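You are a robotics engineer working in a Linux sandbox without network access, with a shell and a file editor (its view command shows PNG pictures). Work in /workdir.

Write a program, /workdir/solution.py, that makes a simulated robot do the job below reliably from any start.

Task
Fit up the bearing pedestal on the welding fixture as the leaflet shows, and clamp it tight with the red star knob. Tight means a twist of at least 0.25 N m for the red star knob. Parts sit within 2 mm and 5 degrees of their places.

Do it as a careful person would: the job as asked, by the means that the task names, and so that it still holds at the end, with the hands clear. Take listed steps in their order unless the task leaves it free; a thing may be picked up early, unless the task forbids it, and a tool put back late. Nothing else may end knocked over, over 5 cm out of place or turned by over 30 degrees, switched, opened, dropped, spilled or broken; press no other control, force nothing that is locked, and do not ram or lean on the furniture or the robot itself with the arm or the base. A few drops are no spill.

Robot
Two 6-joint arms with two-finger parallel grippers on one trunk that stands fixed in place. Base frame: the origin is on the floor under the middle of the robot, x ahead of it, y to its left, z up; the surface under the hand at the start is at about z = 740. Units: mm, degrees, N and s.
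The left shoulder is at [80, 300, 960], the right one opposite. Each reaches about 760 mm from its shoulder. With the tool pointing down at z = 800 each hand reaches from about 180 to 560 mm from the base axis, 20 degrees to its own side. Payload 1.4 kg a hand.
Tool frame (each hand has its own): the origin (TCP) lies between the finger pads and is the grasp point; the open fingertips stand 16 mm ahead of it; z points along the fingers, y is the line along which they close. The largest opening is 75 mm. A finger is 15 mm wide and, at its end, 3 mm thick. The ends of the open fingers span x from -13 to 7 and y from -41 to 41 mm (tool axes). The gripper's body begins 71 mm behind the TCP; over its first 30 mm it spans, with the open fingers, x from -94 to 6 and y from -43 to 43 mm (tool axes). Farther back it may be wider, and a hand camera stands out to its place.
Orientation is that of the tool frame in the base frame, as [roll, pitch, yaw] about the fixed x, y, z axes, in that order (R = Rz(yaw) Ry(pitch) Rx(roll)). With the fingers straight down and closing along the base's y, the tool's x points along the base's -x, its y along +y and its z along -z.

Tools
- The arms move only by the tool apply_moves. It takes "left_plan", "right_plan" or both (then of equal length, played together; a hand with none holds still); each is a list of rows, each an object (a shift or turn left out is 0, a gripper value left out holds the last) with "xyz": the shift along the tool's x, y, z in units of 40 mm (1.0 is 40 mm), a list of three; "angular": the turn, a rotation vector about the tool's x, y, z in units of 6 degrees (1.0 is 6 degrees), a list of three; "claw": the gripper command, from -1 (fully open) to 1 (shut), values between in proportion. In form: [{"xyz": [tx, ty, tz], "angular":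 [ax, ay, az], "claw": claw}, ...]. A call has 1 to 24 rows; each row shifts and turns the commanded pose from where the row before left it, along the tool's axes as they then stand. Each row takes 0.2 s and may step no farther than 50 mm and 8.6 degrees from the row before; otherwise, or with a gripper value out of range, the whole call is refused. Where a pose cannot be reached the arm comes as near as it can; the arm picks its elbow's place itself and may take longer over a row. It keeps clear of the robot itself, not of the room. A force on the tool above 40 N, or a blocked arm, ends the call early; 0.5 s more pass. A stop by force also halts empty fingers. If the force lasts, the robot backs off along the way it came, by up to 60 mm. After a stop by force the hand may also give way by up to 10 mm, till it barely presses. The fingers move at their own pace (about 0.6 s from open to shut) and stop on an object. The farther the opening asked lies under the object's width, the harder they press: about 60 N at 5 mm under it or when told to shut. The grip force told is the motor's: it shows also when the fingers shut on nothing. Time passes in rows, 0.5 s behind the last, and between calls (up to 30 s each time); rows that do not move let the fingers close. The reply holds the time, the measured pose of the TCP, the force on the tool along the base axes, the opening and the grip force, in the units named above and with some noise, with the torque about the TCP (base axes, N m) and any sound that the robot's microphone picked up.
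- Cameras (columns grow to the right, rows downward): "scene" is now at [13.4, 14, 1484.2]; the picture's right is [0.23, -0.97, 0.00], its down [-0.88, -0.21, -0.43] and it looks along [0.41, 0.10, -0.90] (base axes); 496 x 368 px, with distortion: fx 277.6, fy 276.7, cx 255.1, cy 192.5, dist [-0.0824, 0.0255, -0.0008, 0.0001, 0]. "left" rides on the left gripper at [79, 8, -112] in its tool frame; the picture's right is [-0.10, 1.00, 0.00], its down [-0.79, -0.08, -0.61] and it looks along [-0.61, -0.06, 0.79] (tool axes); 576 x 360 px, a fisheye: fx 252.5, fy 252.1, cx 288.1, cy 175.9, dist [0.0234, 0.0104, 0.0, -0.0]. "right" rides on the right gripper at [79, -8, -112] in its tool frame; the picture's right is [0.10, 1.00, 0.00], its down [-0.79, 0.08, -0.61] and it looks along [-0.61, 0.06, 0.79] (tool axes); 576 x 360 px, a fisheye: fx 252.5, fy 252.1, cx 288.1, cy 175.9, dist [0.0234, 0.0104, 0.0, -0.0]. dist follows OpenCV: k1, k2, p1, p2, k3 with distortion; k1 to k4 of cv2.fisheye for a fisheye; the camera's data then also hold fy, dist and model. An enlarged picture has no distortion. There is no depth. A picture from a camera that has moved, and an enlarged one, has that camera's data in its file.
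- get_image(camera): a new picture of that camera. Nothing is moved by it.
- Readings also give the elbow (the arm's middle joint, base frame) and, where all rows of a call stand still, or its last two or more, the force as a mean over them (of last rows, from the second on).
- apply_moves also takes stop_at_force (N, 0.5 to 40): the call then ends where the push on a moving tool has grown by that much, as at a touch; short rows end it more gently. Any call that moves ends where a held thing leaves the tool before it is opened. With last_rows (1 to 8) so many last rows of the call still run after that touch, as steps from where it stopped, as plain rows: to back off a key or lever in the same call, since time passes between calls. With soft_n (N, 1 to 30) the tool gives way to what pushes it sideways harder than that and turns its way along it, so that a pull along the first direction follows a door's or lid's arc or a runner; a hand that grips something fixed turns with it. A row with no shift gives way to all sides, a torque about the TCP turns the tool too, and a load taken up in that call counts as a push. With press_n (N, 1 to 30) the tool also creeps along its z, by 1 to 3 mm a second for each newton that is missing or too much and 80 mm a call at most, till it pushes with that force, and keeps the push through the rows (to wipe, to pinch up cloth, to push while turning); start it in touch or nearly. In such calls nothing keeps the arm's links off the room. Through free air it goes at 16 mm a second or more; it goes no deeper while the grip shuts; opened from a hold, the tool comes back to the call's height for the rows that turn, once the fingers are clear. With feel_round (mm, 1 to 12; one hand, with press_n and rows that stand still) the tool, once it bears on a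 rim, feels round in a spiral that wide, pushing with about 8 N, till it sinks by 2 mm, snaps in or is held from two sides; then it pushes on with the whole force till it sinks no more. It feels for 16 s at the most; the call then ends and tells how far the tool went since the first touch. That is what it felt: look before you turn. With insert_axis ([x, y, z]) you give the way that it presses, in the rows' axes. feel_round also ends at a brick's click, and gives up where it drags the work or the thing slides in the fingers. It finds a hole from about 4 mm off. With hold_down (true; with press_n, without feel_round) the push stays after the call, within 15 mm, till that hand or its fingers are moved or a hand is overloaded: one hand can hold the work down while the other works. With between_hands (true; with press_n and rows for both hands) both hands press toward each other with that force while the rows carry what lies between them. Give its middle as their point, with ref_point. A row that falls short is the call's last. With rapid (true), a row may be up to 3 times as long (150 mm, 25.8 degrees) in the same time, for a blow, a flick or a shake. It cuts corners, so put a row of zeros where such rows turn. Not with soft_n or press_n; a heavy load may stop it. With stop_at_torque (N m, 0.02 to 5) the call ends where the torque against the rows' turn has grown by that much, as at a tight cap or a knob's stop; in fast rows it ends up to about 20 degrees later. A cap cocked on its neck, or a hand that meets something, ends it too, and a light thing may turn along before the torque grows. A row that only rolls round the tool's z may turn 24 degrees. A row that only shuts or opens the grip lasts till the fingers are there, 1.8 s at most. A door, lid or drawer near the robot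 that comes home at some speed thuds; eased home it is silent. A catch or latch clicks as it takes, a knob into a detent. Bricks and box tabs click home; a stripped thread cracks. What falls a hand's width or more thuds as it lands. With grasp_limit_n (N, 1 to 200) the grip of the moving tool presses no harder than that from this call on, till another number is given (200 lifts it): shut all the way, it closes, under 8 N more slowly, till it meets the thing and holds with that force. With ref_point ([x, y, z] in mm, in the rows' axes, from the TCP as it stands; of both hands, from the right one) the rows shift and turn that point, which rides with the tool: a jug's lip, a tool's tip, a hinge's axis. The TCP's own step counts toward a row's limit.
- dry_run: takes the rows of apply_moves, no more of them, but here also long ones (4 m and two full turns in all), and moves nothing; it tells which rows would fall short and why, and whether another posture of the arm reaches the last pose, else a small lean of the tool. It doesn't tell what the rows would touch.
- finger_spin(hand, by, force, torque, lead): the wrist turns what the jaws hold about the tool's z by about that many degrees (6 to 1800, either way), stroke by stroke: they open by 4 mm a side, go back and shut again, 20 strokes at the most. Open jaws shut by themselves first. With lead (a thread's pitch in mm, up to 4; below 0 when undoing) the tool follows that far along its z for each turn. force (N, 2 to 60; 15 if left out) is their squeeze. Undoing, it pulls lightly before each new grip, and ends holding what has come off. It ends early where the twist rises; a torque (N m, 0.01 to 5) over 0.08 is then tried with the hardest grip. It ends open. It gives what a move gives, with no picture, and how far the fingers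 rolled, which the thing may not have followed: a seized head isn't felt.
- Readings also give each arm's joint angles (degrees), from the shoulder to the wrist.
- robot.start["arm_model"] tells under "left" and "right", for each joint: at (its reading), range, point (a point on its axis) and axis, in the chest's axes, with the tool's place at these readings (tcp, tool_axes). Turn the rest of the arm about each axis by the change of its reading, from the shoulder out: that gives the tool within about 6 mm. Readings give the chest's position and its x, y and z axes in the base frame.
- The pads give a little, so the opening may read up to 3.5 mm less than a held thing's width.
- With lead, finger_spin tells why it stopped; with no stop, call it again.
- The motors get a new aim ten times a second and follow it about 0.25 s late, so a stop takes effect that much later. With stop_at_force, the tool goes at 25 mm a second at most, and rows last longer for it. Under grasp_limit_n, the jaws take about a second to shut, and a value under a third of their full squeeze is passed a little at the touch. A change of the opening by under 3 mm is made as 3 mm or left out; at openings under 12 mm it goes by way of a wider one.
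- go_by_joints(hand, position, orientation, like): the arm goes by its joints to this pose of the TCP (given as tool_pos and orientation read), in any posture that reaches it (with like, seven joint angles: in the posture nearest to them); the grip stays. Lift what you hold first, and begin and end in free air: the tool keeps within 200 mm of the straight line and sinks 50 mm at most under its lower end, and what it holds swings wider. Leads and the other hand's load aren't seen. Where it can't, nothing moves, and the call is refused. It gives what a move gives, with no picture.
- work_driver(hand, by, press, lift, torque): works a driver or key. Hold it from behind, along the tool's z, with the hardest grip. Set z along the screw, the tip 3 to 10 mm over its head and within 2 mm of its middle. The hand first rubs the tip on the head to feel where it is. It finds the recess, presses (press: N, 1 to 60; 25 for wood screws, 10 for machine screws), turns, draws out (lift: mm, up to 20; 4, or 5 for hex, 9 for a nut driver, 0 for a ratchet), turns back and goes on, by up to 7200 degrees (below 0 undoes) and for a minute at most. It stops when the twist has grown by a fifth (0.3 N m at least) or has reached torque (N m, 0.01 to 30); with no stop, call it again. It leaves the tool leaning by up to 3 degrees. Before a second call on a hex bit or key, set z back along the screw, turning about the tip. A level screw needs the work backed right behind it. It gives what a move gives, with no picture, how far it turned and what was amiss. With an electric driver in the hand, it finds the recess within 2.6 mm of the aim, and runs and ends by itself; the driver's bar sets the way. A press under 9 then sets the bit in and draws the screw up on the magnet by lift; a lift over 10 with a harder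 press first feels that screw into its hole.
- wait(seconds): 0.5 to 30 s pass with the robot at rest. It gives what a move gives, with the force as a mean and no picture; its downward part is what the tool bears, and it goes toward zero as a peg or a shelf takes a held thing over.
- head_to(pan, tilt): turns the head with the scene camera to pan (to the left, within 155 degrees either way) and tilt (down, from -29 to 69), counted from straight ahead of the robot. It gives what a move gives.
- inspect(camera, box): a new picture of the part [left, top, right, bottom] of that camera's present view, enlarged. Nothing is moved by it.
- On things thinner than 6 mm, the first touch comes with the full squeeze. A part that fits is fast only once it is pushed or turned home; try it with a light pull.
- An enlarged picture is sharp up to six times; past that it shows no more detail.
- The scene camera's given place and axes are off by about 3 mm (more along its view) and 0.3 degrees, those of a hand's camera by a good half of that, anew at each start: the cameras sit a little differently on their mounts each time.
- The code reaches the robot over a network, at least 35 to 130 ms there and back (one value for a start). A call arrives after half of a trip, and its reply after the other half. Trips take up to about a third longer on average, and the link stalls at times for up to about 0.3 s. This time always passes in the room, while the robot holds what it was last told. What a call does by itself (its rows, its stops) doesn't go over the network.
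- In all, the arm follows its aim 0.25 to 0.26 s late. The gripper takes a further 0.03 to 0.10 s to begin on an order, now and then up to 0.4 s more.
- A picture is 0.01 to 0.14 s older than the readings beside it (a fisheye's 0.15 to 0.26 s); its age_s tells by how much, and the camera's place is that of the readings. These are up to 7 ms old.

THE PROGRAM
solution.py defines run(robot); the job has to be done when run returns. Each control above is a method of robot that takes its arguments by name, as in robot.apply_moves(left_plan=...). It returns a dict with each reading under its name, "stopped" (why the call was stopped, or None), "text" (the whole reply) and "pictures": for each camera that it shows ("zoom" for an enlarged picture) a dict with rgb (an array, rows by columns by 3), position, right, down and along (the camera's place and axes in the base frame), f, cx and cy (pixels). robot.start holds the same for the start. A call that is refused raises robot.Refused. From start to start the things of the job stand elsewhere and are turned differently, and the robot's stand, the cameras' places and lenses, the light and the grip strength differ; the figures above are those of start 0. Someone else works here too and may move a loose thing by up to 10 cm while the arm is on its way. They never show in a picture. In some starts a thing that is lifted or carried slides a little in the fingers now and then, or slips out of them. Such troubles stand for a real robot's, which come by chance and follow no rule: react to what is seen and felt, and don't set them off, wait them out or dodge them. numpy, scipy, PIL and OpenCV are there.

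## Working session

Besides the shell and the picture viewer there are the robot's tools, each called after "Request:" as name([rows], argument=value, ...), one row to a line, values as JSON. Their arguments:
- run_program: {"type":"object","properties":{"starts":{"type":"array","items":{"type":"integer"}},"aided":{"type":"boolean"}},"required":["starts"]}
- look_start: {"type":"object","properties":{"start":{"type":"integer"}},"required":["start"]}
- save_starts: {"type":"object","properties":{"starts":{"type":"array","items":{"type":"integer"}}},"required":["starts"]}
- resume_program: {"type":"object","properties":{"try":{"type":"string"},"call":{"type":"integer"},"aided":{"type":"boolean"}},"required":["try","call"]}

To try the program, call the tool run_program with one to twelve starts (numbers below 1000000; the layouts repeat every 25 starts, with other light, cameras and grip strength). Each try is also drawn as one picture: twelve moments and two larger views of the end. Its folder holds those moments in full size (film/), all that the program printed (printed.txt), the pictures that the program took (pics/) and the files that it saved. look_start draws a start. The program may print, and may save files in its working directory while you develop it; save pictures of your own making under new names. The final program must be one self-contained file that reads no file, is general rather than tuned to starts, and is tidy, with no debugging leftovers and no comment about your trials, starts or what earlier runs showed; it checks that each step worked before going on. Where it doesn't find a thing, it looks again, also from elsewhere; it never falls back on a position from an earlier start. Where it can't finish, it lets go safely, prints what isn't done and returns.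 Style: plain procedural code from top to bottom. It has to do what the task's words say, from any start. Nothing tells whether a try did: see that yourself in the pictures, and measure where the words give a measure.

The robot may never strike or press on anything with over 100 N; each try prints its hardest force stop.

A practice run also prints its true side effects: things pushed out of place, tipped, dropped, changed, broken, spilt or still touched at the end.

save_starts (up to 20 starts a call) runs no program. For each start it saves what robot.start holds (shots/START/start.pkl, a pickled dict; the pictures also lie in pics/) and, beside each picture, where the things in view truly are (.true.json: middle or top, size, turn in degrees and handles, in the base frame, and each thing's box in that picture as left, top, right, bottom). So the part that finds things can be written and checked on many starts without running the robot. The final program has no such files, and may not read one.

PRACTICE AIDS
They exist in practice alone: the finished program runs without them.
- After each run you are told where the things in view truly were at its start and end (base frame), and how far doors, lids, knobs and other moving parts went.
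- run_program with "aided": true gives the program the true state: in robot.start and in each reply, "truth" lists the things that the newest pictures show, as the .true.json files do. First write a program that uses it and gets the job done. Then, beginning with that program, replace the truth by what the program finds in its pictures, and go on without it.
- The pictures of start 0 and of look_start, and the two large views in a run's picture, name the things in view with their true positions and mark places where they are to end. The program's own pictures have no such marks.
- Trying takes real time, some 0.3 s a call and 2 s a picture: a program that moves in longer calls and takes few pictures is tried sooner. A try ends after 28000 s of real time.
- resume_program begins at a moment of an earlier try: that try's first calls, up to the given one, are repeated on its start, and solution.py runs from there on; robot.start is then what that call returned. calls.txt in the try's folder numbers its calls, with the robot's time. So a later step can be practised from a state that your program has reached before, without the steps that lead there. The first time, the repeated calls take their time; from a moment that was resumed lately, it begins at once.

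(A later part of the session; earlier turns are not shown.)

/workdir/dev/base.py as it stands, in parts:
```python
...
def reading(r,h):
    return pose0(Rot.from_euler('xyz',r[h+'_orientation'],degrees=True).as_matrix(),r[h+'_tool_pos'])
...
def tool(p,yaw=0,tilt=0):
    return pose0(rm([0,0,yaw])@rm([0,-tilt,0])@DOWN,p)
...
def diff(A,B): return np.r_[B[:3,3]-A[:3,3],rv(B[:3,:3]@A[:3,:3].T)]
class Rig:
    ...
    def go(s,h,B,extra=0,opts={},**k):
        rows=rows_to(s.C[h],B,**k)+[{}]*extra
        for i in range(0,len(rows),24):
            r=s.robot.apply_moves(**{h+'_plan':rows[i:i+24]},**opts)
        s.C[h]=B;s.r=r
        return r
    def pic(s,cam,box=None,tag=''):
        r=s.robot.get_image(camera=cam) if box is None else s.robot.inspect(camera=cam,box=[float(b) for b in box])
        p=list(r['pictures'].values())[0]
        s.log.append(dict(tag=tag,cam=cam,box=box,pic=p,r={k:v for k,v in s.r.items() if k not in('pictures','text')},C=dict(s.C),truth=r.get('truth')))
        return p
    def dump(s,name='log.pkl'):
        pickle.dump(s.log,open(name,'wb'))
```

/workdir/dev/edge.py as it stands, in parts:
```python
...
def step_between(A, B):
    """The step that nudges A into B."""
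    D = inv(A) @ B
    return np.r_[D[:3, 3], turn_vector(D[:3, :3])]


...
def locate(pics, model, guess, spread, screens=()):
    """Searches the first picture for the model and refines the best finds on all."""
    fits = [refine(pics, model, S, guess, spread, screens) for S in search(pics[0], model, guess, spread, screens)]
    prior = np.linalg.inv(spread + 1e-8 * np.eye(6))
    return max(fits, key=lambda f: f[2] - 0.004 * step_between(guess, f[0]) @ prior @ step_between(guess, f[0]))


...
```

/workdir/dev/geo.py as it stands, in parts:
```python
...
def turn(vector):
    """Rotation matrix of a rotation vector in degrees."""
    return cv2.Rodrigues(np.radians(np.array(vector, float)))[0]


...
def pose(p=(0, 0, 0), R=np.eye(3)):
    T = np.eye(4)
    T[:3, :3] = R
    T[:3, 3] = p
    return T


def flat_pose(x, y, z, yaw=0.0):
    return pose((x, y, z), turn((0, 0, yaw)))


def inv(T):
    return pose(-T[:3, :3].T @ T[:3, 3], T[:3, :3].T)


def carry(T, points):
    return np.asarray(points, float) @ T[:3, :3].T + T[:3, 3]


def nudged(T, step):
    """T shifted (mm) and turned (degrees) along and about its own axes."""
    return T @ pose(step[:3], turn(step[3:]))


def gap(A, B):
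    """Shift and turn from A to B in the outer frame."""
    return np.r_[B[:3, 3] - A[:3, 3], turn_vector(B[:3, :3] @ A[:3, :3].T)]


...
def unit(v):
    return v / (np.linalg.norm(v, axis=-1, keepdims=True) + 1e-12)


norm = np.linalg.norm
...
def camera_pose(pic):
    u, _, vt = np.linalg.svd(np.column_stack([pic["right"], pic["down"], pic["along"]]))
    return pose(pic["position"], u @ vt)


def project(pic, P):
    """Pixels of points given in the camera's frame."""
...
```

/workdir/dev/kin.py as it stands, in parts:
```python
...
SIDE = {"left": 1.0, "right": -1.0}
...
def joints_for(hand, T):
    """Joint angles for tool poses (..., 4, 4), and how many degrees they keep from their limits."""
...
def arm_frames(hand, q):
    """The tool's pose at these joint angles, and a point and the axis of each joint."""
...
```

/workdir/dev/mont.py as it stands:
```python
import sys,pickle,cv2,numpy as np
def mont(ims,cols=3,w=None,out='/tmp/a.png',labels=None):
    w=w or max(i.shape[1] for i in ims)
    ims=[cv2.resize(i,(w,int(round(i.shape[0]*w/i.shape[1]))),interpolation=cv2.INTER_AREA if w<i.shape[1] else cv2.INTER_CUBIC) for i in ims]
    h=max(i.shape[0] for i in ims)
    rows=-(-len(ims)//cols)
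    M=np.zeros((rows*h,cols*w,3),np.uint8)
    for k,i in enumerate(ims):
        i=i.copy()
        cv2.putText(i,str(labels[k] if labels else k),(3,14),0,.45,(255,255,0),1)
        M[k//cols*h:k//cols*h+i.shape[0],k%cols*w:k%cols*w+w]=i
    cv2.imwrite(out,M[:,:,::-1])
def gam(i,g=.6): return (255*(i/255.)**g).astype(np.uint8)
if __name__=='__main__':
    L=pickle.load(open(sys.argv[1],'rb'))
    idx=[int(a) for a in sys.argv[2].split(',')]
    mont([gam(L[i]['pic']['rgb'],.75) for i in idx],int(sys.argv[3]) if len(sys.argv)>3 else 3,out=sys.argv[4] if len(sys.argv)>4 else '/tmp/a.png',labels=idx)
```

```bash
cd /workdir; cat > /tmp/t2.py <<'EOF'
exec(open('/workdir/dev/meas.py').read());exec(open('/workdir/dev/kin.py').read())
out=pickle.load(open('/tmp/cal.pkl','rb'))
W={'fix':flat_pose(470,40,772,-90),'plate holder':flat_pose(466,-225,740,-86),'plate rest':flat_pose(483,278,760,-116)}
def torque(h,q):
    T,P,A=arm_frames(h,q)
    ms=[(1.2,(P[1]+P[2])/2,1),(1.0,(P[2]+P[3])/2,2),(.45,(P[3]+P[4])/2,3),(.35,P[4],4),(.7,carry(T,[-30,0,-90]),5)]
    return np.array([sum(A[j]@np.cross((c-P[j])/1000,[0,0,-9.81*m]) for m,c,k in ms if k>=j) for j in range(6)])
def fit(res,feat,verbose=False):
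    res=[dict(r) for r in res]
    prev={}
    for r in res:
        r['qq']=joints_for(r['h'],r['T'])[0];r['tau']=torque(r['h'],r['qq'])
        r['dir']=np.sign(r['qq']-prev.get(r['h'],r['qq']));prev[r['h']]=r['qq']
        u,s,v=np.linalg.svd(r['info']);r['root']=np.linalg.cholesky(np.linalg.inv(np.linalg.inv(r['info'])+np.diag([.3,.3,.3,.05,.05,.05])**2)).T
    n=12+6*len(feat)
    def model(x,r):
        a=x[10+(n if r['h']=='left' else 0):][:n];q=r['qq']
        dq=a[:6]+sum(a[12+6*i:18+6*i]*f(r) for i,f in enumerate(feat))
        Tt=arm_frames(r['h'],q+dq)[0]
        Ct=nudged(Tt,a[6:12])@inv(r['T'])@r['C']
        d={'fix':np.r_[x[:3],0,0,x[3]],'plate holder':np.r_[x[4:6],0,0,0,x[6]],'plate rest':np.r_[x[7:9],0,0,0,x[9]]}[r['tag']]
        return Ct,nudged(W[r['tag']],d)
    def f(x):
        o=[x[:10]/np.r_[3,3,3,.5,.4,.4,.4,.4,.4,.4]*.5,x[10:]*.05]
        for r in res:
            Ct,Wt=model(x,r);o.append(r['root']@step_between(r['S'],inv(Ct)@Wt))
        return np.concatenate(o)
    s=least_squares(f,np.zeros(10+2*n),max_nfev=8);x=s.x
    print(' world',x[:10],'cost',round(s.cost))
    for h in('right','left'):
        E=[]
        for r in res:
            if r['h']==h:
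                Ct,Wt=model(x,r);M=inv(r['C'])@r['T'];E.append(gap(Ct@M,Wt@inv(r['S'])@M))
        a=x[10+(n if h=='left' else 0):][:n]
        print('  ',h,'rms',np.sqrt((np.array(E)**2).mean(0)),*a.reshape(-1,6),sep=' ')
for st,res in out.items():
    print(st)
    fit(res,[])
    fit(res,[lambda r:r['tau']])
    fit(res,[lambda r:r['tau'],lambda r:r['dir']])
EOF
OMP_NUM_THREADS=1 python3 /tmp/t2.py
```

```text
0
 world [-9.72  1.42  5.37  1.35 -8.85  6.94  1.12 -6.98 -9.65  1.5 ] cost 1144
   right rms [1.46 1.05 1.24 0.28 0.5  0.23] [ 0.62 -0.11  0.31 -2.48 -2.3  -2.11] [ 1.56 -0.19 -4.69  0.22  0.06 -1.98]
   left rms [0.9  1.06 1.07 0.3  0.24 0.25] [-0.99 -0.2   0.84  0.42  0.72 -0.45] [ 1.32  1.01 -3.82 -0.05  0.12 -0.46]
 world [-4.52 -0.48  5.5   0.85 -6.08  2.98  0.69 -3.39 -6.32  1.  ] cost 949
   right rms [1.24 1.21 1.12 0.29 0.4  0.24] [ 0.35 -3.7   2.84 -2.61 -2.23 -2.09] [ 2.27 -0.23  1.2   0.19  0.13 -1.86] [ -0.     0.19  -0.19   0.88   3.37 -10.29]
   left rms [1.03 1.07 1.01 0.29 0.22 0.25] [-0.34  0.28  1.28  0.64  0.7  -0.22] [ 1.34  1.21 -3.5  -0.08  0.11 -0.36] [-0.   -0.01 -0.21  0.55 -0.39 -7.67]
 world [-3.87  1.01  5.61  0.73 -5.16  3.64  0.61 -4.54 -4.86  0.9 ] cost 678
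   right rms [1.21 1.15 1.06 0.29 0.39 0.21] [ 0.21 -3.49  2.71 -2.57 -2.23 -2.11] [ 2.32 -0.25  0.73  0.19  0.11 -1.89] [-0.    0.19 -0.21  0.74  3.4   2.39] [-0.07 -0.07 -0.04 -0.05 -0.02 -0.04]
   left rms [0.83 0.79 0.91 0.24 0.18 0.17] [-0.41  0.48  1.17  0.74  0.67 -0.41] [ 1.07  0.98 -3.28 -0.1   0.11 -0.4 ] [ -0.    -0.01  -0.28   0.69  -0.86 -16.34] [-0.1  -0.07 -0.03 -0.08 -0.19 -0.17]
25
 world [-8.06  0.81  5.22  1.11 -7.87  5.39  0.92 -5.49 -8.68  1.23] cost 1046
   right rms [1.2  1.07 1.34 0.3  0.41 0.22] [ 0.56 -0.25  0.72 -2.74 -2.33 -1.78] [ 2.31  0.45 -7.39  0.29  0.09 -2.24]
   left rms [0.86 1.01 1.02 0.27 0.2  0.22] [-0.75 -0.22  0.78  0.49  0.78 -0.05] [-1.18 -0.17 -0.71  0.26 -0.25  0.06]
 world [-3.91 -0.21  5.19  0.73 -5.55  2.72  0.57 -2.94 -5.74  0.87] cost 910
   right rms [1.05 1.04 1.17 0.25 0.35 0.21] [ 0.29 -2.97  2.82 -2.66 -2.25 -1.89] [ 3.11  0.4  -2.12  0.16  0.06 -2.07] [-0.    0.15 -0.23  0.92  3.02 10.55]
   left rms [0.93 0.99 0.92 0.26 0.19 0.22] [-0.26  0.28  0.8   0.53  0.77  0.01] [-1.39 -0.08 -1.33  0.24 -0.21  0.02] [-0.   -0.01 -0.1   0.33 -0.84 11.35]
 world [-3.15  1.57  5.1   0.63 -4.49  3.67  0.46 -4.48 -4.21  0.82] cost 595
   right rms [0.96 0.99 1.09 0.23 0.32 0.17] [ 0.15 -3.05  2.46 -2.61 -2.22 -1.87] [ 3.13  0.22 -2.26  0.13  0.06 -2.14] [ 0.    0.18 -0.2   0.74  3.07  4.29] [-0.05 -0.1  -0.04 -0.08 -0.01 -0.1 ]
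   left rms [0.87 0.64 0.73 0.23 0.21 0.15] [-0.35  0.66 -0.01  0.69  0.75 -0.02] [-1.75 -0.21 -1.02  0.21 -0.22  0.1 ] [ 0.   -0.01 -0.05  0.34 -1.18 -9.68] [-0.13 -0.06 -0.02 -0.08 -0.2  -0.19]
50
 world [-8.78  1.38  5.1   1.28 -7.93  6.06  1.02 -6.12 -8.15  1.41] cost 892
   right rms [1.12 0.84 1.26 0.25 0.38 0.19] [ 0.56 -0.29  0.52 -2.48 -2.41 -2.2 ] [-2.73 -0.28 -1.98  0.28 -0.24 -1.91]
   left rms [0.94 0.97 0.97 0.24 0.26 0.17] [-0.94 -0.1   0.45  0.77  0.65  0.41] [-1.73 -1.44  1.3   0.03 -0.07  0.74]
 world [-4.83  0.23  5.17  0.9  -5.74  2.97  0.69 -3.65 -5.27  1.06] cost 760
   right rms [1.06 0.98 1.16 0.24 0.36 0.21] [ 0.35 -2.76  2.75 -2.5  -2.31 -2.13] [-2.09 -0.47  2.07  0.16 -0.25 -1.87] [-0.    0.13 -0.24  0.68  2.81 -6.83]
   left rms [0.96 0.96 0.87 0.24 0.24 0.17] [-0.45  0.2   0.62  0.97  0.65  0.34] [-1.73 -1.39  1.66  0.   -0.08  0.55] [-0.    0.   -0.15  0.58 -0.45 14.61]
 world [-3.94  1.42  5.04  0.84 -4.95  3.41  0.63 -4.69 -3.95  1.05] cost 544
   right rms [1.04 0.89 1.13 0.22 0.34 0.19] [ 0.24 -2.7   2.87 -2.52 -2.27 -2.23] [-1.96 -0.44  1.37  0.14 -0.29 -1.82] [ 0.    0.15 -0.3   0.66  2.99  2.84] [-0.04 -0.07 -0.01 -0.01  0.02  0.02]
   left rms [0.91 0.58 0.7  0.23 0.25 0.14] [-0.47  0.53  0.33  0.93  0.65  0.43] [-2.11 -1.41  1.21 -0.04 -0.1   0.66] [ 0.    0.   -0.16  0.67 -0.83  0.13] [-0.13 -0.08 -0.05 -0.04 -0.15 -0.12]
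```

```bash
cd /workdir; python3 - <<'EOF'
s=open('/tmp/t2.py').read()
s=s.replace("n=12+6*len(feat)","n=12+6*len(feat)+(6 if base else 0)").replace("def fit(res,feat,verbose=False)","def fit(res,feat,base=False)")
s=s.replace("        Ct=nudged(Tt","        if base:\n            B=pose((60,300*SIDE[r['h']],960));Tt=nudged(B,a[-6:])@inv(B)@Tt\n        Ct=nudged(Tt")
s=s[:s.index("for st,res in out")]+'''
for st,res in out.items():
    if st==25: continue
    print(st)
    d=lambda r:r['dir'];t=lambda r:r['tau']*[0,1,1,1,1,0];sc=lambda r:np.radians(r['qq']-[0,30,80,50,90,0])
    print('scale');fit(res,[d,sc])
    print('base');fit(res,[d],True)
    print('scale tau');fit(res,[d,sc,t])
    print('all');fit(res,[d,sc,t,lambda r:sc(r)**2],True)
'''
open('/tmp/t2.py','w').write(s)
EOF
OMP_NUM_THREADS=1 python3 /tmp/t2.py | sed 's/  */ /g'
```

```text
0
scale
 world [-2.08 1.57 5.55 0.57 -1.03 2.97 0.08 -1.85 -2.42 0.32] cost 617
 right rms [1.11 1.09 1.12 0.28 0.39 0.25] [-0.52 -2.02 1.77 -1.95 -2.25 -2.15] [ 1.81 -0.31 2. 0.19 -0.1 -1.91] [-0.09 -0.03 -0.01 -0.04 -0.05 -0.07] [ 0.75 0.93 -0.47 -1. -1.09 0.14]
 left rms [0.88 0.72 0.98 0.24 0.21 0.19] [ 0.05 0.86 -0.6 0.72 0.68 -0.29] [ 1.06 1.06 -4.85 -0.1 0.22 -0.26] [-0.08 -0.08 -0.03 -0.08 -0.17 -0.11] [-0.55 -0.02 0.21 0. 0.42 -0.11]
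base
 world [-0.87 0.85 3.76 -0.06 0.48 0.01 -0.57 -0.39 -0.24 0.29] cost 362
 right rms [0.7 0.79 0.41 0.17 0.19 0.16] [-0.53 0.94 -0.15 -2.85 -2.76 -2.27] [ 1.12 -0.66 -4.42 0.01 0.13 -1.75] [-0.08 -0.08 -0.03 -0.05 -0.04 -0.07] [-14.12 1.16 -0.88 -0.51 -0.98 -0.52]
 left rms [0.71 0.75 0.82 0.25 0.15 0.17] [ 0.14 0.89 0.12 0.97 0.49 -0.51] [ 0.66 1.23 -4.85 0.07 0.2 -0.47] [-0.09 -0.06 -0.02 -0.1 -0.15 -0.15] [ 4.44 0.33 -5.63 -0.21 -1.07 -0.07]
scale tau
 world [-2.2 1.04 5.7 0.64 -1.18 2.92 0.11 -1.98 -2.38 0.44] cost 587
 right rms [1.12 1.05 1.07 0.28 0.4 0.24] [-0.5 -5.36 4.44 -2.37 -2.26 -2.16] [ 2.56 -0.32 2.29 0.18 0.11 -1.9 ] [-0.09 -0.05 -0.02 -0.04 -0.04 -0.07] [ 0.8 -1.15 -0.16 -0.32 0.12 0.1 ] [ 0. 0.35 -0.51 0.87 2.73 -0. ]
 left rms [0.9 0.75 0.96 0.25 0.19 0.18] [ 0.04 -1.79 1.75 0.39 0.69 -0.29] [ 1.21 1.02 -3.72 -0.12 0.16 -0.35] [-0.08 -0.07 -0.04 -0.1 -0.16 -0.12] [-0.47 -1.38 0.67 1.09 0.12 -0.1 ] [ 0. 0.28 -0.47 1.47 -0.37 0. ]
all
 world [-1.23 0.54 3.75 -0.11 0.45 0.01 -0.64 -0.36 -0.22 0.41] cost 302
 right rms [0.77 0.67 0.38 0.15 0.22 0.13] [-0.48 -1.81 0.07 -1.73 -2.78 -2.24] [ 0.63 -0.59 -2.08 0.05 0.01 -1.78] [-0.08 -0.06 -0.01 -0.04 -0.05 -0.03] [-0.36 -1.38 0.2 -0.38 -0.98 -0.04] [ 0. 0.27 -0.19 -0. -1.98 -0. ] [0.52 0.38 0.01 0.05 0.54 0.15] [-14.02 0.51 -3.73 -0.48 -0.96 -0.49]
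 left rms [0.61 0.63 0.76 0.19 0.15 0.15] [ 0.14 -4.45 4. 1.83 0.45 -0.44] [ 0.87 1.13 -2.56 0.03 0.01 -0.48] [-0.09 -0.07 -0.02 -0.06 -0.14 -0.16] [ 0.27 -2.73 0.12 -0.06 -0.79 0. ] [ 0. 0.51 -0.81 1.09 -0.83 0. ] [-0.08 1.12 -0.19 -0.29 0.18 -0.02] [ 6.43 0.14 -9.08 -0.18 -1.08 -0.05]
50
scale
 world [-2.29 1.12 4.97 0.65 -0.37 2.56 0.05 -2.45 -2.77 0.66] cost 479
 right rms [0.97 0.78 1.2 0.23 0.35 0.22] [-0.6 -1.79 2.01 -2.37 -2.3 -2.21] [-2.85 -0.71 1.92 0.16 -0.38 -1.76] [-0.1 -0.06 -0. -0.01 -0. -0.02] [ 1.11 0.8 -0.38 -0.61 -0.82 0.17]
 left rms [0.94 0.56 0.72 0.22 0.27 0.15] [-0.14 0.79 -0.68 1.06 0.65 0.47] [-1.94 -1.4 0.31 -0.03 -0.01 0.72] [-0.12 -0.08 -0.05 -0.03 -0.15 -0.11] [-0.26 0.09 0.15 -0.2 0.45 -0.03]
base
 world [-0.94 0.25 3.3 -0.01 0.53 -0.01 -0.47 -0.45 -0.23 0.34] cost 293
 right rms [0.67 0.69 0.63 0.21 0.23 0.13] [-0.42 0.57 -0.58 -2.39 -2.75 -2.26] [-3.64 -0.78 -3.45 -0.02 -0.19 -1.69] [-0.08 -0.07 -0.01 -0.01 0. -0.02] [-13.77 0.38 -3.59 -0.65 -0.55 -0.47]
 left rms [0.82 0.53 0.71 0.21 0.2 0.12] [0.05 0.88 0.12 0.92 0.45 0.31] [-2.32 -1.32 0.06 0.14 -0.02 0.59] [-0.12 -0.06 -0.04 -0.06 -0.12 -0.1 ] [ 3.65 0.99 -3.87 -0.1 -0.93 -0.16]
scale tau
 world [-2.17 0.78 5.21 0.66 -0.42 2.46 0.03 -2.56 -2.4 0.68] cost 456
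 right rms [0.99 0.77 1.2 0.23 0.37 0.22] [-0.62 -3.08 3.54 -2.62 -2.29 -2.2 ] [-2.48 -0.6 2.25 0.15 -0.3 -1.77] [-0.11 -0.07 -0.02 -0.01 0. -0.02] [ 1.14 0.15 -0.14 -0.02 -0.31 0.16] [-0. 0.13 -0.3 0.78 1.27 0. ]
 left rms [0.97 0.61 0.7 0.22 0.25 0.15] [-0.12 -2.99 1.3 0.72 0.65 0.48] [-1.55 -1.39 1.48 -0.07 0.02 0.67] [-0.12 -0.08 -0.07 -0.05 -0.15 -0.1 ] [-0.22 -1.9 0.85 1.11 0.78 -0.05] [-0. 0.41 -0.42 1.39 1. 0. ]
all
 world [-0.77 -0.25 3.38 0. 1.28 -0.12 -0.54 -1.17 -0.51 0.69] cost 219
 right rms [0.64 0.55 0.51 0.16 0.2 0.12] [-0.37 3.79 -4.49 -1.6 -2.75 -2.24] [-3.07 -0.75 0.55 -0.01 -0.23 -1.65] [-0.09 -0.03 0.04 0.02 0. -0.01] [ 0.12 2.01 -0.11 -0.91 -0.07 0.01] [-0. -0.3 0.66 -0.93 1.25 -0. ] [ 0.08 -1.5 0.58 0.24 0.11 0.05] [-14.43 -1.64 -1.66 -0.43 -0.88 -0.49]
 left rms [0.69 0.48 0.62 0.19 0.21 0.1 ] [-0.01 -1.23 -0.04 2.15 0.38 0.42] [-1.72 -1.16 3.73 0.09 -0.13 0.61] [-0.14 -0.07 -0.05 -0.04 -0.14 -0.12] [ 0.52 -0.29 0.49 0.04 -0.15 0.02] [ 0. 0.19 -0.13 0.66 0.57 0. ] [-0.12 -0.31 0.06 -0.22 0.3 0. ] [ 4.53 0.38 -6.68 -0.11 -1.05 -0.03]
```

```bash
cd /workdir
cat > /tmp/exp.py <<'EOF'
def run(robot):
    g=Rig(robot);out=[]
    for h in('right','left'):
        T=tool([470,-60*(h=='right')+100*(h=='left'),930],-50*SIDE[h],20)
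        g.go(h,T,extra=2)
        q=joints_for(h,T)[0]
        for j,st in enumerate((.05,.05,.07,.12,.12,.15)):
            if h=='left' and j not in(1,3): continue
            for s,n in((1,14),(-1,24),(1,12)):
                for i in range(n):
                    q=q.copy();q[j]+=s*st
                    r=g.go(h,arm_frames(h,q)[0],n=1)
                    out.append((h,j,q,reading(r,h),r[h+'_joint angles'],r[h+'_ft_force']))
        g.go(h,tool([400,300*SIDE[h],930],0,0))
    pickle.dump(out,open('log.pkl','wb'))
EOF
cat dev/base.py dev/geo.py dev/kin.py /tmp/exp.py > solution.py
```

```text
(no output)
```

Request:
run_program(starts=[3])

```text
start 3: the program ran to its end; ended at 317 s after 404 calls; force stops 0; side effects: none; picture: runs/007_start3/film.png
truly, at the start (base frame, mm): locating pin middle [394.0, -405.0, 762.0], turned 170.0 degrees; locating pin middle [272.0, -118.0, 762.0], turned 60.0 degrees; foot plate middle [367.0, 245.0, 763.0], turned -64.0 degrees; top plate middle [453.0, 287.0, 763.0], turned -64.0 degrees; side plate middle [539.0, -280.0, 774.0], turned -120.0 degrees; cross web middle [460.0, -234.0, 769.0], turned -120.0 degrees; side plate middle [579.0, -303.0, 774.0], turned -120.0 degrees; cross web middle [500.0, -257.0, 769.0], turned -120.0 degrees; turned boss middle [564.0, 217.0, 751.0], turned -54.0 degrees; copper clamp pad middle [306.0, 63.0, 745.0], turned 129.0 degrees; red star knob middle [292.0, -13.0, 753.0], turned 155.0 degrees; plate rest middle [410.0, 266.0, 750.0], turned -64.0 degrees; pin holder middle [315.0, -255.0, 751.0], turned -90.0 degrees; new tip middle [380.0, 440.0, 767.0], turned -90.0 degrees; plate holder middle [520.0, -269.0, 749.0], turned -120.0 degrees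; tip holder middle [380.0, 440.0, 747.0], turned -90.0 degrees
truly, at the end (base frame, mm): locating pin middle [394.0, -405.0, 762.0], turned 170.0 degrees; locating pin middle [272.0, -118.0, 762.0], turned 60.0 degrees; foot plate middle [367.0, 245.0, 763.0], turned -64.0 degrees; top plate middle [453.0, 287.0, 763.0], turned -64.0 degrees; side plate middle [539.0, -280.0, 774.0], turned -120.0 degrees; cross web middle [460.0, -234.0, 769.0], turned -120.0 degrees; side plate middle [579.0, -303.0, 774.0], turned -120.0 degrees; cross web middle [500.0, -257.0, 769.0], turned -120.0 degrees; turned boss middle [564.0, 217.0, 751.0], turned -54.0 degrees; copper clamp pad middle [306.0, 63.0, 745.0], turned 129.0 degrees; red star knob middle [292.0, -13.0, 753.0], turned 155.0 degrees; plate rest middle [410.0, 266.0, 750.0], turned -64.0 degrees; pin holder middle [315.0, -255.0, 751.0], turned -90.0 degrees; new tip middle [380.0, 440.0, 767.0], turned -90.0 degrees; plate holder middle [520.0, -269.0, 749.0], turned -120.0 degrees; tip holder middle [380.0, 440.0, 747.0], turned -90.0 degrees
```

```bash
cd /workdir; cat > /tmp/t.py <<'EOF'
exec(open('/workdir/dev/meas.py').read());exec(open('/workdir/dev/kin.py').read())
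import glob
L=pickle.load(open(sorted(glob.glob('runs/*/log.pkl'))[-1],'rb'))
for h in('right','left'):
  for j in range(6):
    R=[l for l in L if l[0]==h and l[1]==j]
    if not R: continue
    T,P,A=arm_frames(h,R[0][2]);v=np.radians(np.cross(A[j],T[:3,3]-P[j]))
    e0=joints_for(h,R[0][3])[0][j]-R[0][2][j]
    m=np.array([(l[3][:3,3]-R[0][3][:3,3])@v/(v@v) for l in R]);c=np.array([l[2][j]-R[0][2][j] for l in R])
    print(h,j,'mm/deg %.1f'%norm(v),'err*100:',' '.join('%d'%round(100*x) for x in m-c+e0))
    print('    step*100',' '.join('%d'%round(100*x) for x in np.diff(m)))
    print('    others',np.ptp([np.delete(l[4],2) for l in R],axis=0))
EOF
python3 /tmp/t.py
```

```text
right 0 mm/deg 8.3 err*100: 3 2 3 -1 -6 -2 -7 -12 -6 -9 -4 -10 -14 -6 -3 2 -1 3 -2 2 3 9 9 5 5 7 12 8 7 3 9 14 8 13 16 10 15 19 14 15 18 13 18 10 4 11 5 2 10 6
    step*100 5 6 1 0 10 0 0 11 2 10 -1 1 12 -1 0 -9 -1 -11 -1 -4 1 -5 -9 -5 -3 0 -9 -6 -9 1 0 -11 0 -2 -11 0 -1 0 6 8 0 10 -4 -1 12 -1 2 13 1
    others [1.1 0.8 1.2 0.7 0.4 0.7]
right 1 mm/deg 8.0 err*100: 8 7 4 -33 -29 -33 -35 -10 -8 -11 -7 -10 -15 -20 -15 -10 -5 -22 -35 -31 -26 -21 -17 -12 -12 15 20 13 17 -2 1 -1 1 4 7 17 25 19 14 8 3 20 15 9 -24 -28 -29 -33 -36 -36
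    step*100 4 2 -32 9 1 3 30 6 2 9 2 0 0 0 0 0 -22 -18 -1 0 0 -1 0 -5 22 0 -12 -1 -24 -1 -8 -3 -3 -1 4 3 -10 0 -1 0 23 0 -1 -28 1 4 1 1 5
    others [0.3 1.  1.4 0.6 0.1 0.1]
right 2 mm/deg 6.5 err*100: 2 -4 72 66 59 35 30 6 -2 -9 40 43 46 42 49 22 29 -5 22 27 13 -5 8 74 99 79 39 7 14 76 84 63 68 50 56 52 31 37 30 21 15 8 61 91 81 74 76 14 19 13
    step*100 1 83 1 0 -17 2 -17 -1 0 56 10 11 2 0 -34 0 -41 20 -2 -21 -25 6 60 17 -26 -48 -39 0 56 1 -29 -2 -24 -2 -10 -28 -1 0 -2 1 0 60 37 -3 0 8 -55 13 1
    others [0.2 0.5 2.3 0.7 0.1 0.1]
right 3 mm/deg 4.3 err*100: 3 -7 -24 -26 -2 -49 -47 -41 -32 -48 -24 -18 7 -47 -35 -24 -26 39 49 -24 -12 -34 40 42 38 16 29 33 28 38 27 38 34 26 35 26 29 12 -6 -3 16 23 30 -52 -21 -18 8 -61 -66 -23
    step*100 2 -5 11 36 -35 14 18 21 -4 36 18 37 -42 0 0 -14 53 -2 -85 0 -33 62 -10 -16 -34 1 -7 -17 -2 -23 -2 -15 -21 -3 -20 -10 -28 -6 15 31 19 19 -70 42 15 39 -57 7 55
    others [0.2 0.4 1.5 1.8 0.1 0.1]
right 4 mm/deg 2.9 err*100: -4 -16 -48 -60 -70 -82 -83 -65 -86 -74 -90 -85 -81 -105 -87 -75 -55 -49 -37 -41 -20 -44 -18 8 21 3 4 -1 10 12 10 0 14 1 5 1 13 25 -12 -2 9 -3 -45 -27 -36 -49 -54 -68 -83 -84
    step*100 0 -20 0 2 0 11 30 -9 24 -4 16 16 -12 6 0 8 -6 0 -16 9 -37 14 14 2 -30 -11 -17 -2 -9 -15 -21 2 -26 -8 -16 0 0 -25 22 23 0 -29 30 3 -2 8 -2 -3 11
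    others [0.3 0.2 0.9 0.7 1.8 0.1]
right 5 mm/deg 0.8 err*100: -6 -31 -137 -57 -95 -112 -39 -65 -80 -88 -113 -128 -298 -258 -323 -308 -240 -79 -82 -67 -52 -9 6 23 38 33 29 26 -31 -24 -21 -6 9 14 -68 -71 -8 -2 -7 -22 -37 -93 -82 -87 -185 -200 -225 -240 -229 -227
    step*100 -10 -90 94 -23 -2 88 -12 0 7 -10 0 -155 55 -80 0 53 146 -18 0 0 28 0 2 0 -20 -18 -18 -72 -8 -12 0 0 -10 -97 -18 48 -8 10 0 0 -41 27 10 -84 0 -10 0 26 17
    others [0.2 0.3 1.1 0.1 0.2 2.3]
left 1 mm/deg 7.6 err*100: -29 -34 -39 -44 -48 -52 -52 -58 -63 -65 -47 -51 -55 -60 -55 -49 -44 -37 -32 -32 -27 -54 -50 -45 -6 -6 -1 -2 -4 -7 -4 -7 -3 -9 -4 -9 -5 -2 -8 0 -5 -8 -13 -7 -11 -14 -47 -54 -56 -61
    step*100 0 0 0 1 1 6 -1 0 3 24 0 1 0 0 1 0 1 0 -4 0 -32 -1 0 34 -5 0 -5 -7 -9 -1 -8 -1 -11 0 -10 -1 -1 -1 12 0 3 0 11 0 3 -28 -1 3 0
    others [0.1 0.7 1.  0.3 0.2 0.2]
left 3 mm/deg 4.3 err*100: -7 17 6 -4 -16 -21 1 7 3 6 1 0 20 16 17 28 33 119 101 85 101 108 109 117 103 100 83 89 72 77 62 56 55 62 87 93 97 47 34 27 31 57 69 51 62 17 7 2 -8 -11
    step*100 36 1 1 0 7 34 19 7 15 7 11 31 9 -11 -1 -7 74 -31 -28 4 -4 -12 -3 -27 -15 -29 -6 -29 -6 -27 -18 -12 -6 13 -6 -8 -62 -1 5 16 38 24 -6 23 -33 2 6 2 9
    others [0.2 0.2 1.  2.3 0.1 0.3]
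```

```bash
cd /workdir; cat > /tmp/t.py <<'EOF'
exec(open('/workdir/dev/meas.py').read());exec(open('/workdir/dev/kin.py').read())
import glob
L=pickle.load(open('runs/007_start3/log.pkl','rb'))
np.set_printoptions(formatter={'float':lambda x:'%.2f'%x})
for k in list(range(0,26))+list(range(100,124)):
    h,j,q,T,ja,F=L[k]
    C=arm_frames(h,q)[0]
    print(k,j,joints_for(h,T)[0]-q,np.round(gap(C,T)[:3],1).tolist(),F)
EOF
python3 /tmp/t.py
```

```text
0 0 [0.03 -0.58 0.30 -0.33 0.57 0.71] [0.7, -0.7, 3.3] [-4.7, -1.3, -0.2]
1 0 [0.05 -0.58 0.29 -0.34 0.59 0.49] [0.8, -0.6, 3.3] [-3.5, -1.9, 0.7]
2 0 [0.05 -0.63 0.47 -0.46 0.57 0.45] [0.6, -0.7, 2.9] [-0.4, 0.4, 2.1]
3 0 [0.01 -0.66 0.53 -0.50 0.57 0.46] [0.7, -1.0, 2.8] [-0.1, -0.3, 1.0]
4 0 [-0.03 -0.54 0.36 -0.34 0.61 0.46] [1.0, -1.4, 2.7] [-0.4, 0.2, 1.2]
5 0 [0.02 -0.54 0.33 -0.31 0.61 0.45] [0.8, -1.0, 2.8] [-2.9, -2.2, 0.2]
6 0 [-0.03 -0.54 0.35 -0.34 0.61 0.45] [1.0, -1.4, 2.7] [-1.8, -1.0, 0.1]
7 0 [-0.08 -0.54 0.35 -0.34 0.61 0.45] [1.2, -1.8, 2.7] [-2.1, -1.1, -0.2]
8 0 [-0.02 -0.53 0.35 -0.35 0.61 0.46] [1.0, -1.3, 2.6] [-0.9, -2.6, 0.4]
9 0 [-0.06 -0.54 0.39 -0.38 0.62 0.48] [1.1, -1.6, 2.5] [-1.3, -2.3, 0.2]
10 0 [-0.01 -0.55 0.52 -0.48 0.55 0.29] [0.8, -1.2, 2.0] [-7.1, -4.4, -2.3]
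11 0 [-0.07 -0.52 0.48 -0.46 0.55 0.28] [1.1, -1.6, 2.0] [-6.6, -5.1, -1.1]
12 0 [-0.10 -0.51 0.43 -0.43 0.55 0.29] [1.3, -1.8, 2.1] [-6.4, -3.5, -1.9]
13 0 [-0.03 -0.51 0.52 -0.52 0.56 0.31] [1.1, -1.3, 1.7] [-5.4, -3.7, -1.2]
14 0 [0.02 -0.29 0.25 -0.38 0.59 0.30] [1.2, -0.8, 1.2] [-6.8, -4.6, -2.7]
15 0 [0.07 -0.29 0.25 -0.38 0.59 0.30] [1.0, -0.5, 1.2] [-7.7, -3.8, -2.5]
16 0 [0.02 -0.32 0.21 -0.40 0.56 0.31] [1.4, -0.6, 1.7] [-7.4, -4.4, -1.3]
17 0 [0.06 -0.29 0.16 -0.37 0.52 0.21] [1.3, -0.3, 1.7] [-6.2, -4.0, -1.7]
18 0 [-0.00 -0.21 0.13 -0.42 0.48 0.10] [1.8, -0.5, 1.2] [-7.9, -3.8, -2.1]
19 0 [0.08 -0.22 0.14 -0.44 0.59 0.13] [1.7, -0.2, 1.3] [-7.6, -3.2, -2.9]
20 0 [0.09 -0.24 0.12 -0.40 0.58 0.10] [1.6, -0.1, 1.5] [-3.8, -0.5, -0.9]
21 0 [0.15 -0.23 0.11 -0.41 0.61 0.21] [1.4, 0.4, 1.5] [-0.2, -0.3, 0.0]
22 0 [0.14 -0.18 -0.10 -0.35 0.56 0.15] [1.9, 0.6, 2.1] [-8.2, -4.6, -2.7]
23 0 [0.08 -0.21 -0.23 -0.27 0.53 0.16] [2.2, 0.5, 3.0] [-8.0, -3.2, -3.0]
24 0 [0.09 -0.14 -0.10 -0.16 0.55 0.18] [1.3, -0.1, 1.7] [1.2, 0.9, 0.5]
25 0 [0.11 -0.21 0.08 -0.27 0.54 0.15] [1.0, -0.0, 1.4] [1.1, 1.7, 1.8]
100 2 [-0.08 -0.26 0.02 -0.33 0.22 0.16] [1.8, -0.3, 2.1] [0.6, -0.2, 1.3]
101 2 [-0.07 -0.28 -0.00 -0.35 0.23 0.17] [2.0, -0.2, 2.5] [0.4, 0.6, 1.1]
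102 2 [-0.09 -0.33 0.77 -0.30 0.23 0.14] [-0.9, -2.1, -1.1] [5.3, 4.0, 1.7]
103 2 [-0.09 -0.35 0.74 -0.32 0.23 0.15] [-0.7, -1.9, -0.8] [4.9, 3.5, 1.9]
104 2 [-0.09 -0.35 0.67 -0.32 0.23 0.15] [-0.5, -1.8, -0.4] [4.8, 2.1, 1.1]
105 2 [-0.05 -0.32 0.42 -0.35 0.15 0.11] [0.3, -0.7, 0.6] [-4.9, -3.2, -2.0]
106 2 [-0.05 -0.22 0.20 -0.20 0.18 0.10] [0.5, -0.7, 0.9] [-2.0, -1.5, 0.6]
107 2 [-0.06 -0.15 -0.15 -0.12 0.24 0.11] [1.6, -0.3, 2.0] [-7.5, -3.9, -2.2]
108 2 [-0.07 -0.24 -0.07 -0.28 0.20 0.10] [1.9, -0.2, 2.4] [-6.0, -4.8, -2.6]
109 2 [-0.04 -0.14 -0.32 -0.11 0.24 0.12] [2.1, 0.1, 2.7] [-1.0, -0.4, 0.8]
110 2 [-0.06 -0.24 0.30 -0.16 0.24 0.14] [0.2, -1.2, 0.5] [4.2, 2.1, 1.0]
111 2 [-0.03 -0.31 0.45 -0.29 0.16 0.17] [-0.2, -0.7, 0.3] [4.9, 3.0, 0.1]
112 2 [-0.07 -0.36 0.55 -0.30 0.18 0.11] [-0.2, -1.3, 0.3] [5.4, 2.0, 1.6]
113 2 [-0.03 -0.25 0.33 -0.17 0.22 0.14] [-0.1, -1.0, 0.4] [0.2, 0.0, -1.0]
114 2 [-0.01 -0.26 0.41 -0.18 0.23 0.16] [-0.4, -1.0, 0.1] [0.9, -1.0, -0.7]
115 2 [-0.03 -0.17 0.04 -0.14 0.22 0.17] [0.8, -0.4, 1.2] [-6.9, -4.0, -2.4]
116 2 [-0.02 -0.16 0.09 -0.13 0.22 0.18] [0.6, -0.5, 0.9] [-5.8, -4.3, -2.4]
117 2 [0.01 0.11 -0.60 0.05 0.20 0.16] [2.1, 0.8, 2.1] [-4.4, -3.6, -0.9]
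118 2 [-0.05 0.07 -0.32 0.09 0.18 0.17] [1.1, -0.3, 1.0] [2.3, 1.5, 1.0]
119 2 [-0.10 -0.02 -0.11 -0.05 0.13 0.14] [1.1, -0.6, 0.7] [-5.2, -3.0, -1.7]
120 2 [-0.03 0.06 -0.32 -0.06 0.15 0.13] [1.6, 0.2, 1.2] [-7.5, -3.4, -2.7]
121 2 [-0.04 0.12 -0.69 0.23 0.12 0.13] [1.9, 0.4, 2.4] [-7.8, -4.2, -2.3]
122 2 [-0.01 0.22 -0.79 0.49 0.19 0.13] [1.2, 0.0, 2.0] [-8.2, -3.7, -1.9]
123 2 [-0.00 0.17 -0.02 0.36 0.20 0.18] [-1.1, -1.2, -1.5] [4.9, 3.2, 1.5]
```

```bash
cd /workdir
cat > /tmp/exp.py <<'EOF'
def run(robot):
    g=Rig(robot)
    g.r=robot.head_to(pan=0,tilt=45)
    cam=g.pic('scene');eye=cam['position']
    h='right'
    g.go(h,tool([380,-250,1000],0,20))
    for axis,sg in((1,1),(1,-1),(0,-1),(0,1)):
        best=None
        for x in(340,380,420,460):
          for y in(-150,-100,-50,0):
            for z in(1000,1050,1100,1150):
              for a in range(0,360,10):
                p=np.array([x,y,z]);d=sg*unit(p-eye);e=unit(np.cross(d,[0,0,1]));e=turn(d*a)@e
                R=np.column_stack([np.cross(d,e),d,e]) if axis==1 else np.column_stack([d,np.cross(e,d),e])
                T=pose(p+R@[20,0,60],R);room=min(joints_for(h,T)[1],20)-.03*norm(p-eye)
                if T[2,3]>960 and (best is None or room>best[0]): best=(room,T,p)
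        T=best[1];print(best[0],T[:3,3],joints_for(h,T))
        if joints_for(h,T)[1]<2: continue
        try:
            g.r=robot.go_by_joints(hand=h,position=T[:3,3].tolist(),orientation=Rot.from_matrix(T[:3,:3]).as_euler('xyz',degrees=True).tolist())
        except robot.Refused as e:
            print(e);continue
        g.C[h]=T
        print(diff(T,reading(g.r,h)));g.go(h,T);print(diff(T,reading(g.r,h)))
        for c in((-1,) if axis==1 else(-1,1)):
            g.r=robot.apply_moves(right_plan=[{'claw':c}]*4)
            u=project(cam,carry(inv(camera_pose(cam)),carry(T,[0,0,-80])));w=cam['f']*165/norm(best[2]-eye)
            g.pic('scene',[u[0]-w,u[1]-w*.75,u[0]+w,u[1]+w*.75],tag=f'{axis}{sg}')
            u=project(cam,carry(inv(camera_pose(cam)),carry(T,[-20,0,-30])));w=42
            g.pic('scene',[u[0]-w,u[1]-w*.75,u[0]+w,u[1]+w*.75],tag=f'{axis}{sg}')
    g.dump()
EOF
cat dev/base.py dev/geo.py dev/kin.py /tmp/exp.py > solution.py; python3 dev/mont.py runs/006_start0/log.pkl 61,65,69,62,66,70 3 /tmp/b.png
```

```text
(no output)
```

Request:
run_program(starts=[0])

```text
start 0: the program ran to its end; ended at 19 s after 24 calls; force stops 0; side effects: none; picture: runs/008_start0/film.png
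truly, at the start (base frame, mm): locating pin middle [285.0, 225.0, 762.0], turned -144.0 degrees; locating pin middle [634.0, -228.0, 762.0], turned 142.0 degrees; foot plate middle [440.0, 299.0, 763.0], turned -116.0 degrees; top plate middle [526.0, 257.0, 763.0], turned -116.0 degrees; side plate middle [489.0, -224.0, 774.0], turned -86.0 degrees; cross web middle [397.0, -230.0, 769.0], turned -86.0 degrees; side plate middle [535.0, -221.0, 774.0], turned -86.0 degrees; cross web middle [443.0, -227.0, 769.0], turned -86.0 degrees; turned boss middle [304.0, 439.0, 751.0], turned -27.0 degrees; copper clamp pad middle [323.0, 367.0, 745.0], turned 9.0 degrees; red star knob middle [323.0, -31.0, 753.0], turned -131.0 degrees; plate rest middle [483.0, 278.0, 750.0], turned -116.0 degrees; plate holder middle [466.0, -225.0, 749.0], turned -86.0 degrees; pin holder middle [315.0, -205.0, 751.0], turned -90.0 degrees; new tip middle [380.0, 490.0, 767.0], turned -90.0 degrees; tip holder middle [380.0, 490.0, 747.0], turned -90.0 degrees
truly, at the end (base frame, mm): locating pin middle [285.0, 225.0, 762.0], turned -144.0 degrees; locating pin middle [634.0, -228.0, 762.0], turned 142.0 degrees; foot plate middle [440.0, 299.0, 763.0], turned -116.0 degrees; top plate middle [526.0, 257.0, 763.0], turned -116.0 degrees; side plate middle [489.0, -224.0, 774.0], turned -86.0 degrees; cross web middle [397.0, -230.0, 769.0], turned -86.0 degrees; side plate middle [535.0, -221.0, 774.0], turned -86.0 degrees; cross web middle [443.0, -227.0, 769.0], turned -86.0 degrees; turned boss middle [304.0, 439.0, 751.0], turned -27.0 degrees; copper clamp pad middle [323.0, 367.0, 745.0], turned 9.0 degrees; red star knob middle [323.0, -31.0, 753.0], turned -131.0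 degrees; plate rest middle [483.0, 278.0, 750.0], turned -116.0 degrees; new tip middle [380.0, 490.0, 767.0], turned -90.0 degrees; tip holder middle [380.0, 490.0, 747.0], turned -90.0 degrees; scrap tray middle [540.0, 500.0, 754.0], turned -90.0 degrees; gas nozzle middle [380.0, 640.0, 856.0], turned -90.0 degrees
-13.831016987346139 [ 377.95   41.96 1128.27] (array([  44.88,   11.23,  140.25,  -79.93,   70.68, -116.53]), np.float64(1.4696621152296672))
5.87375559463875 [ 324.75   60.   1137.06] (array([ 32.94,   3.48, 113.56, -27.03,  32.94,  49.68]), np.float64(30.94364175272859))
[ 6.65 -0.3  -7.66 -1.76  0.94 -2.57]
[ 1.25 -0.2   0.14 -0.08 -0.28 -0.56]
5.558712626638856 [ 322.29  -39.5  1144.93] (array([ 17.31,   1.86, 100.22,  47.06,  22.83,  85.23]), np.float64(20.831771569549957))
[ 6.51  1.   -2.83  0.26 -5.55  0.04]
[ 1.91  0.1  -3.23 -0.71 -0.63 -0.31]
5.87375559463875 [ 337.3    56.38 1121.47] (array([ 34.35,   4.68,  96.48,  23.94,  22.64, -71.55]), np.float64(20.635878642167597))
[-2.6  -2.38 -3.17 -1.41  3.46 -0.92]
[-0.5  -0.98 -1.27 -0.5   0.93 -0.39]
```

View /tmp/b.png

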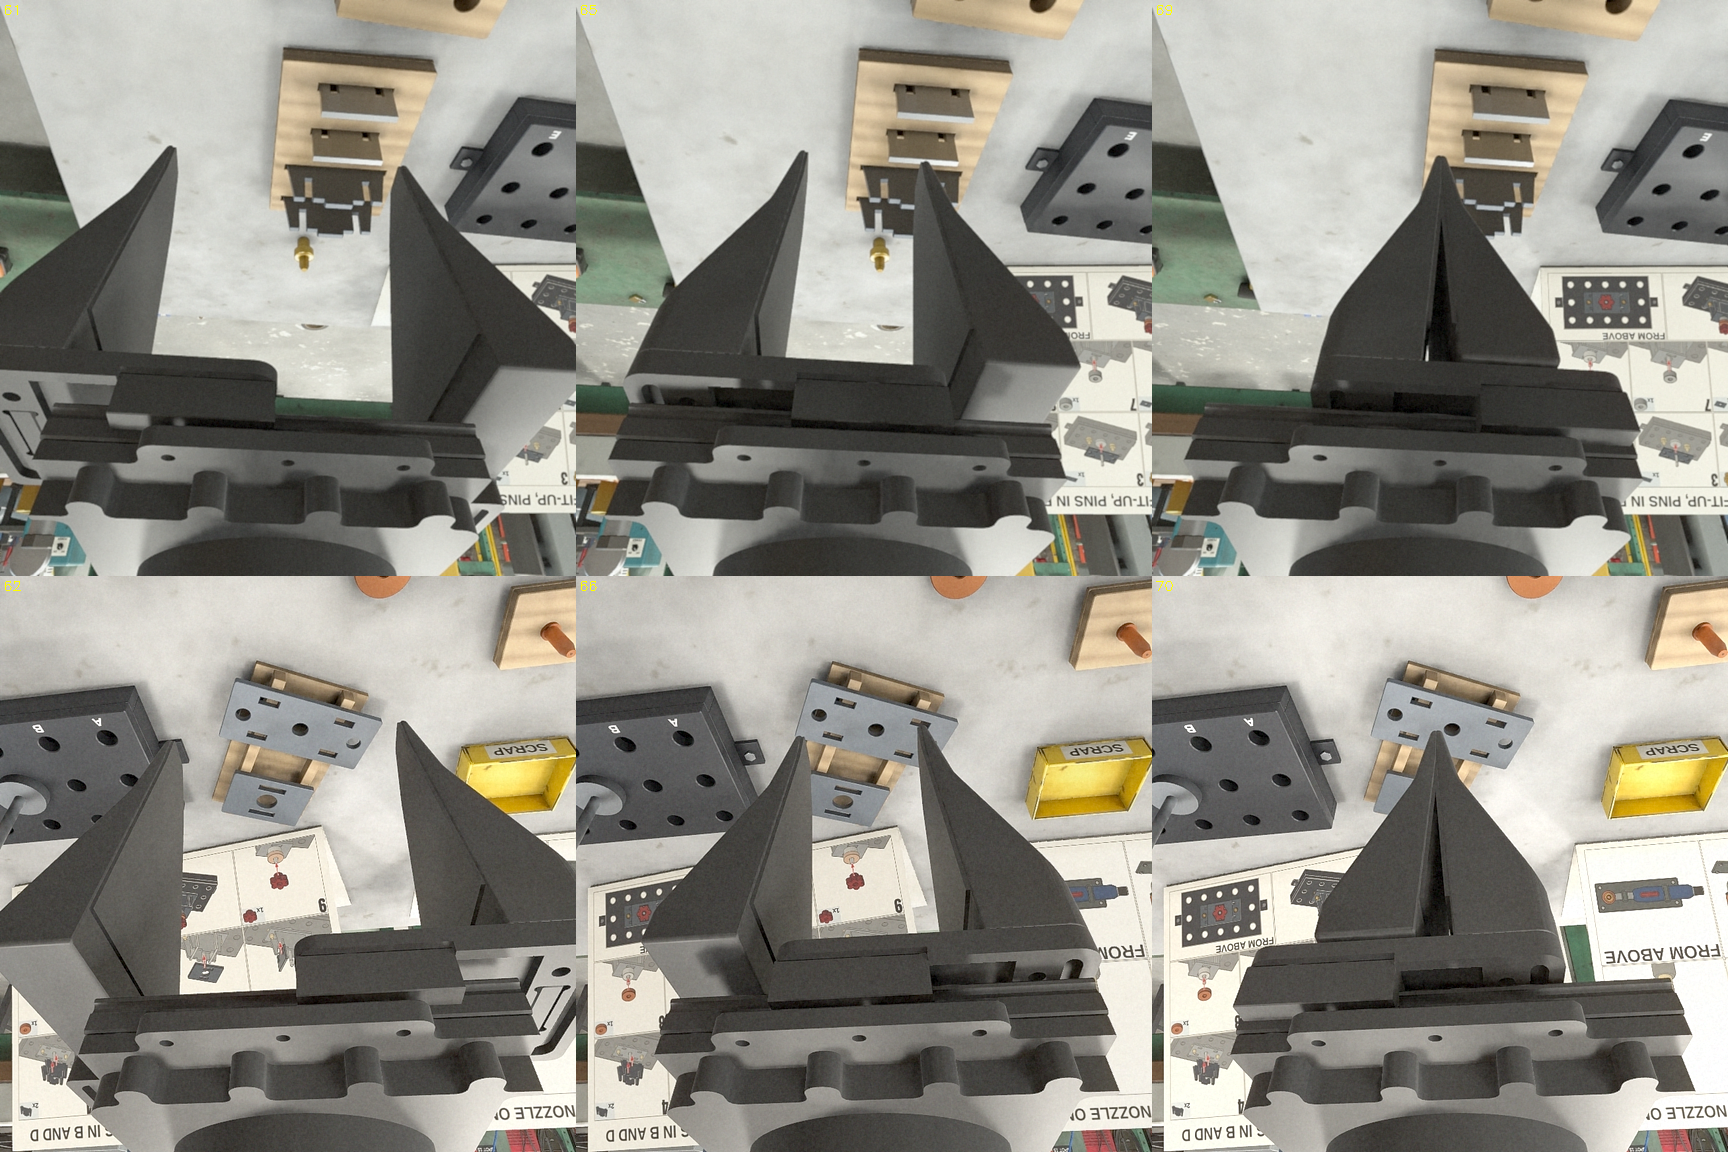

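```bash
cd /workdir; python3 dev/mont.py runs/008_start0/log.pkl 1,3,5,7,9,2,4,6,8 3 /tmp/b.png
```

```text
(no output)
```

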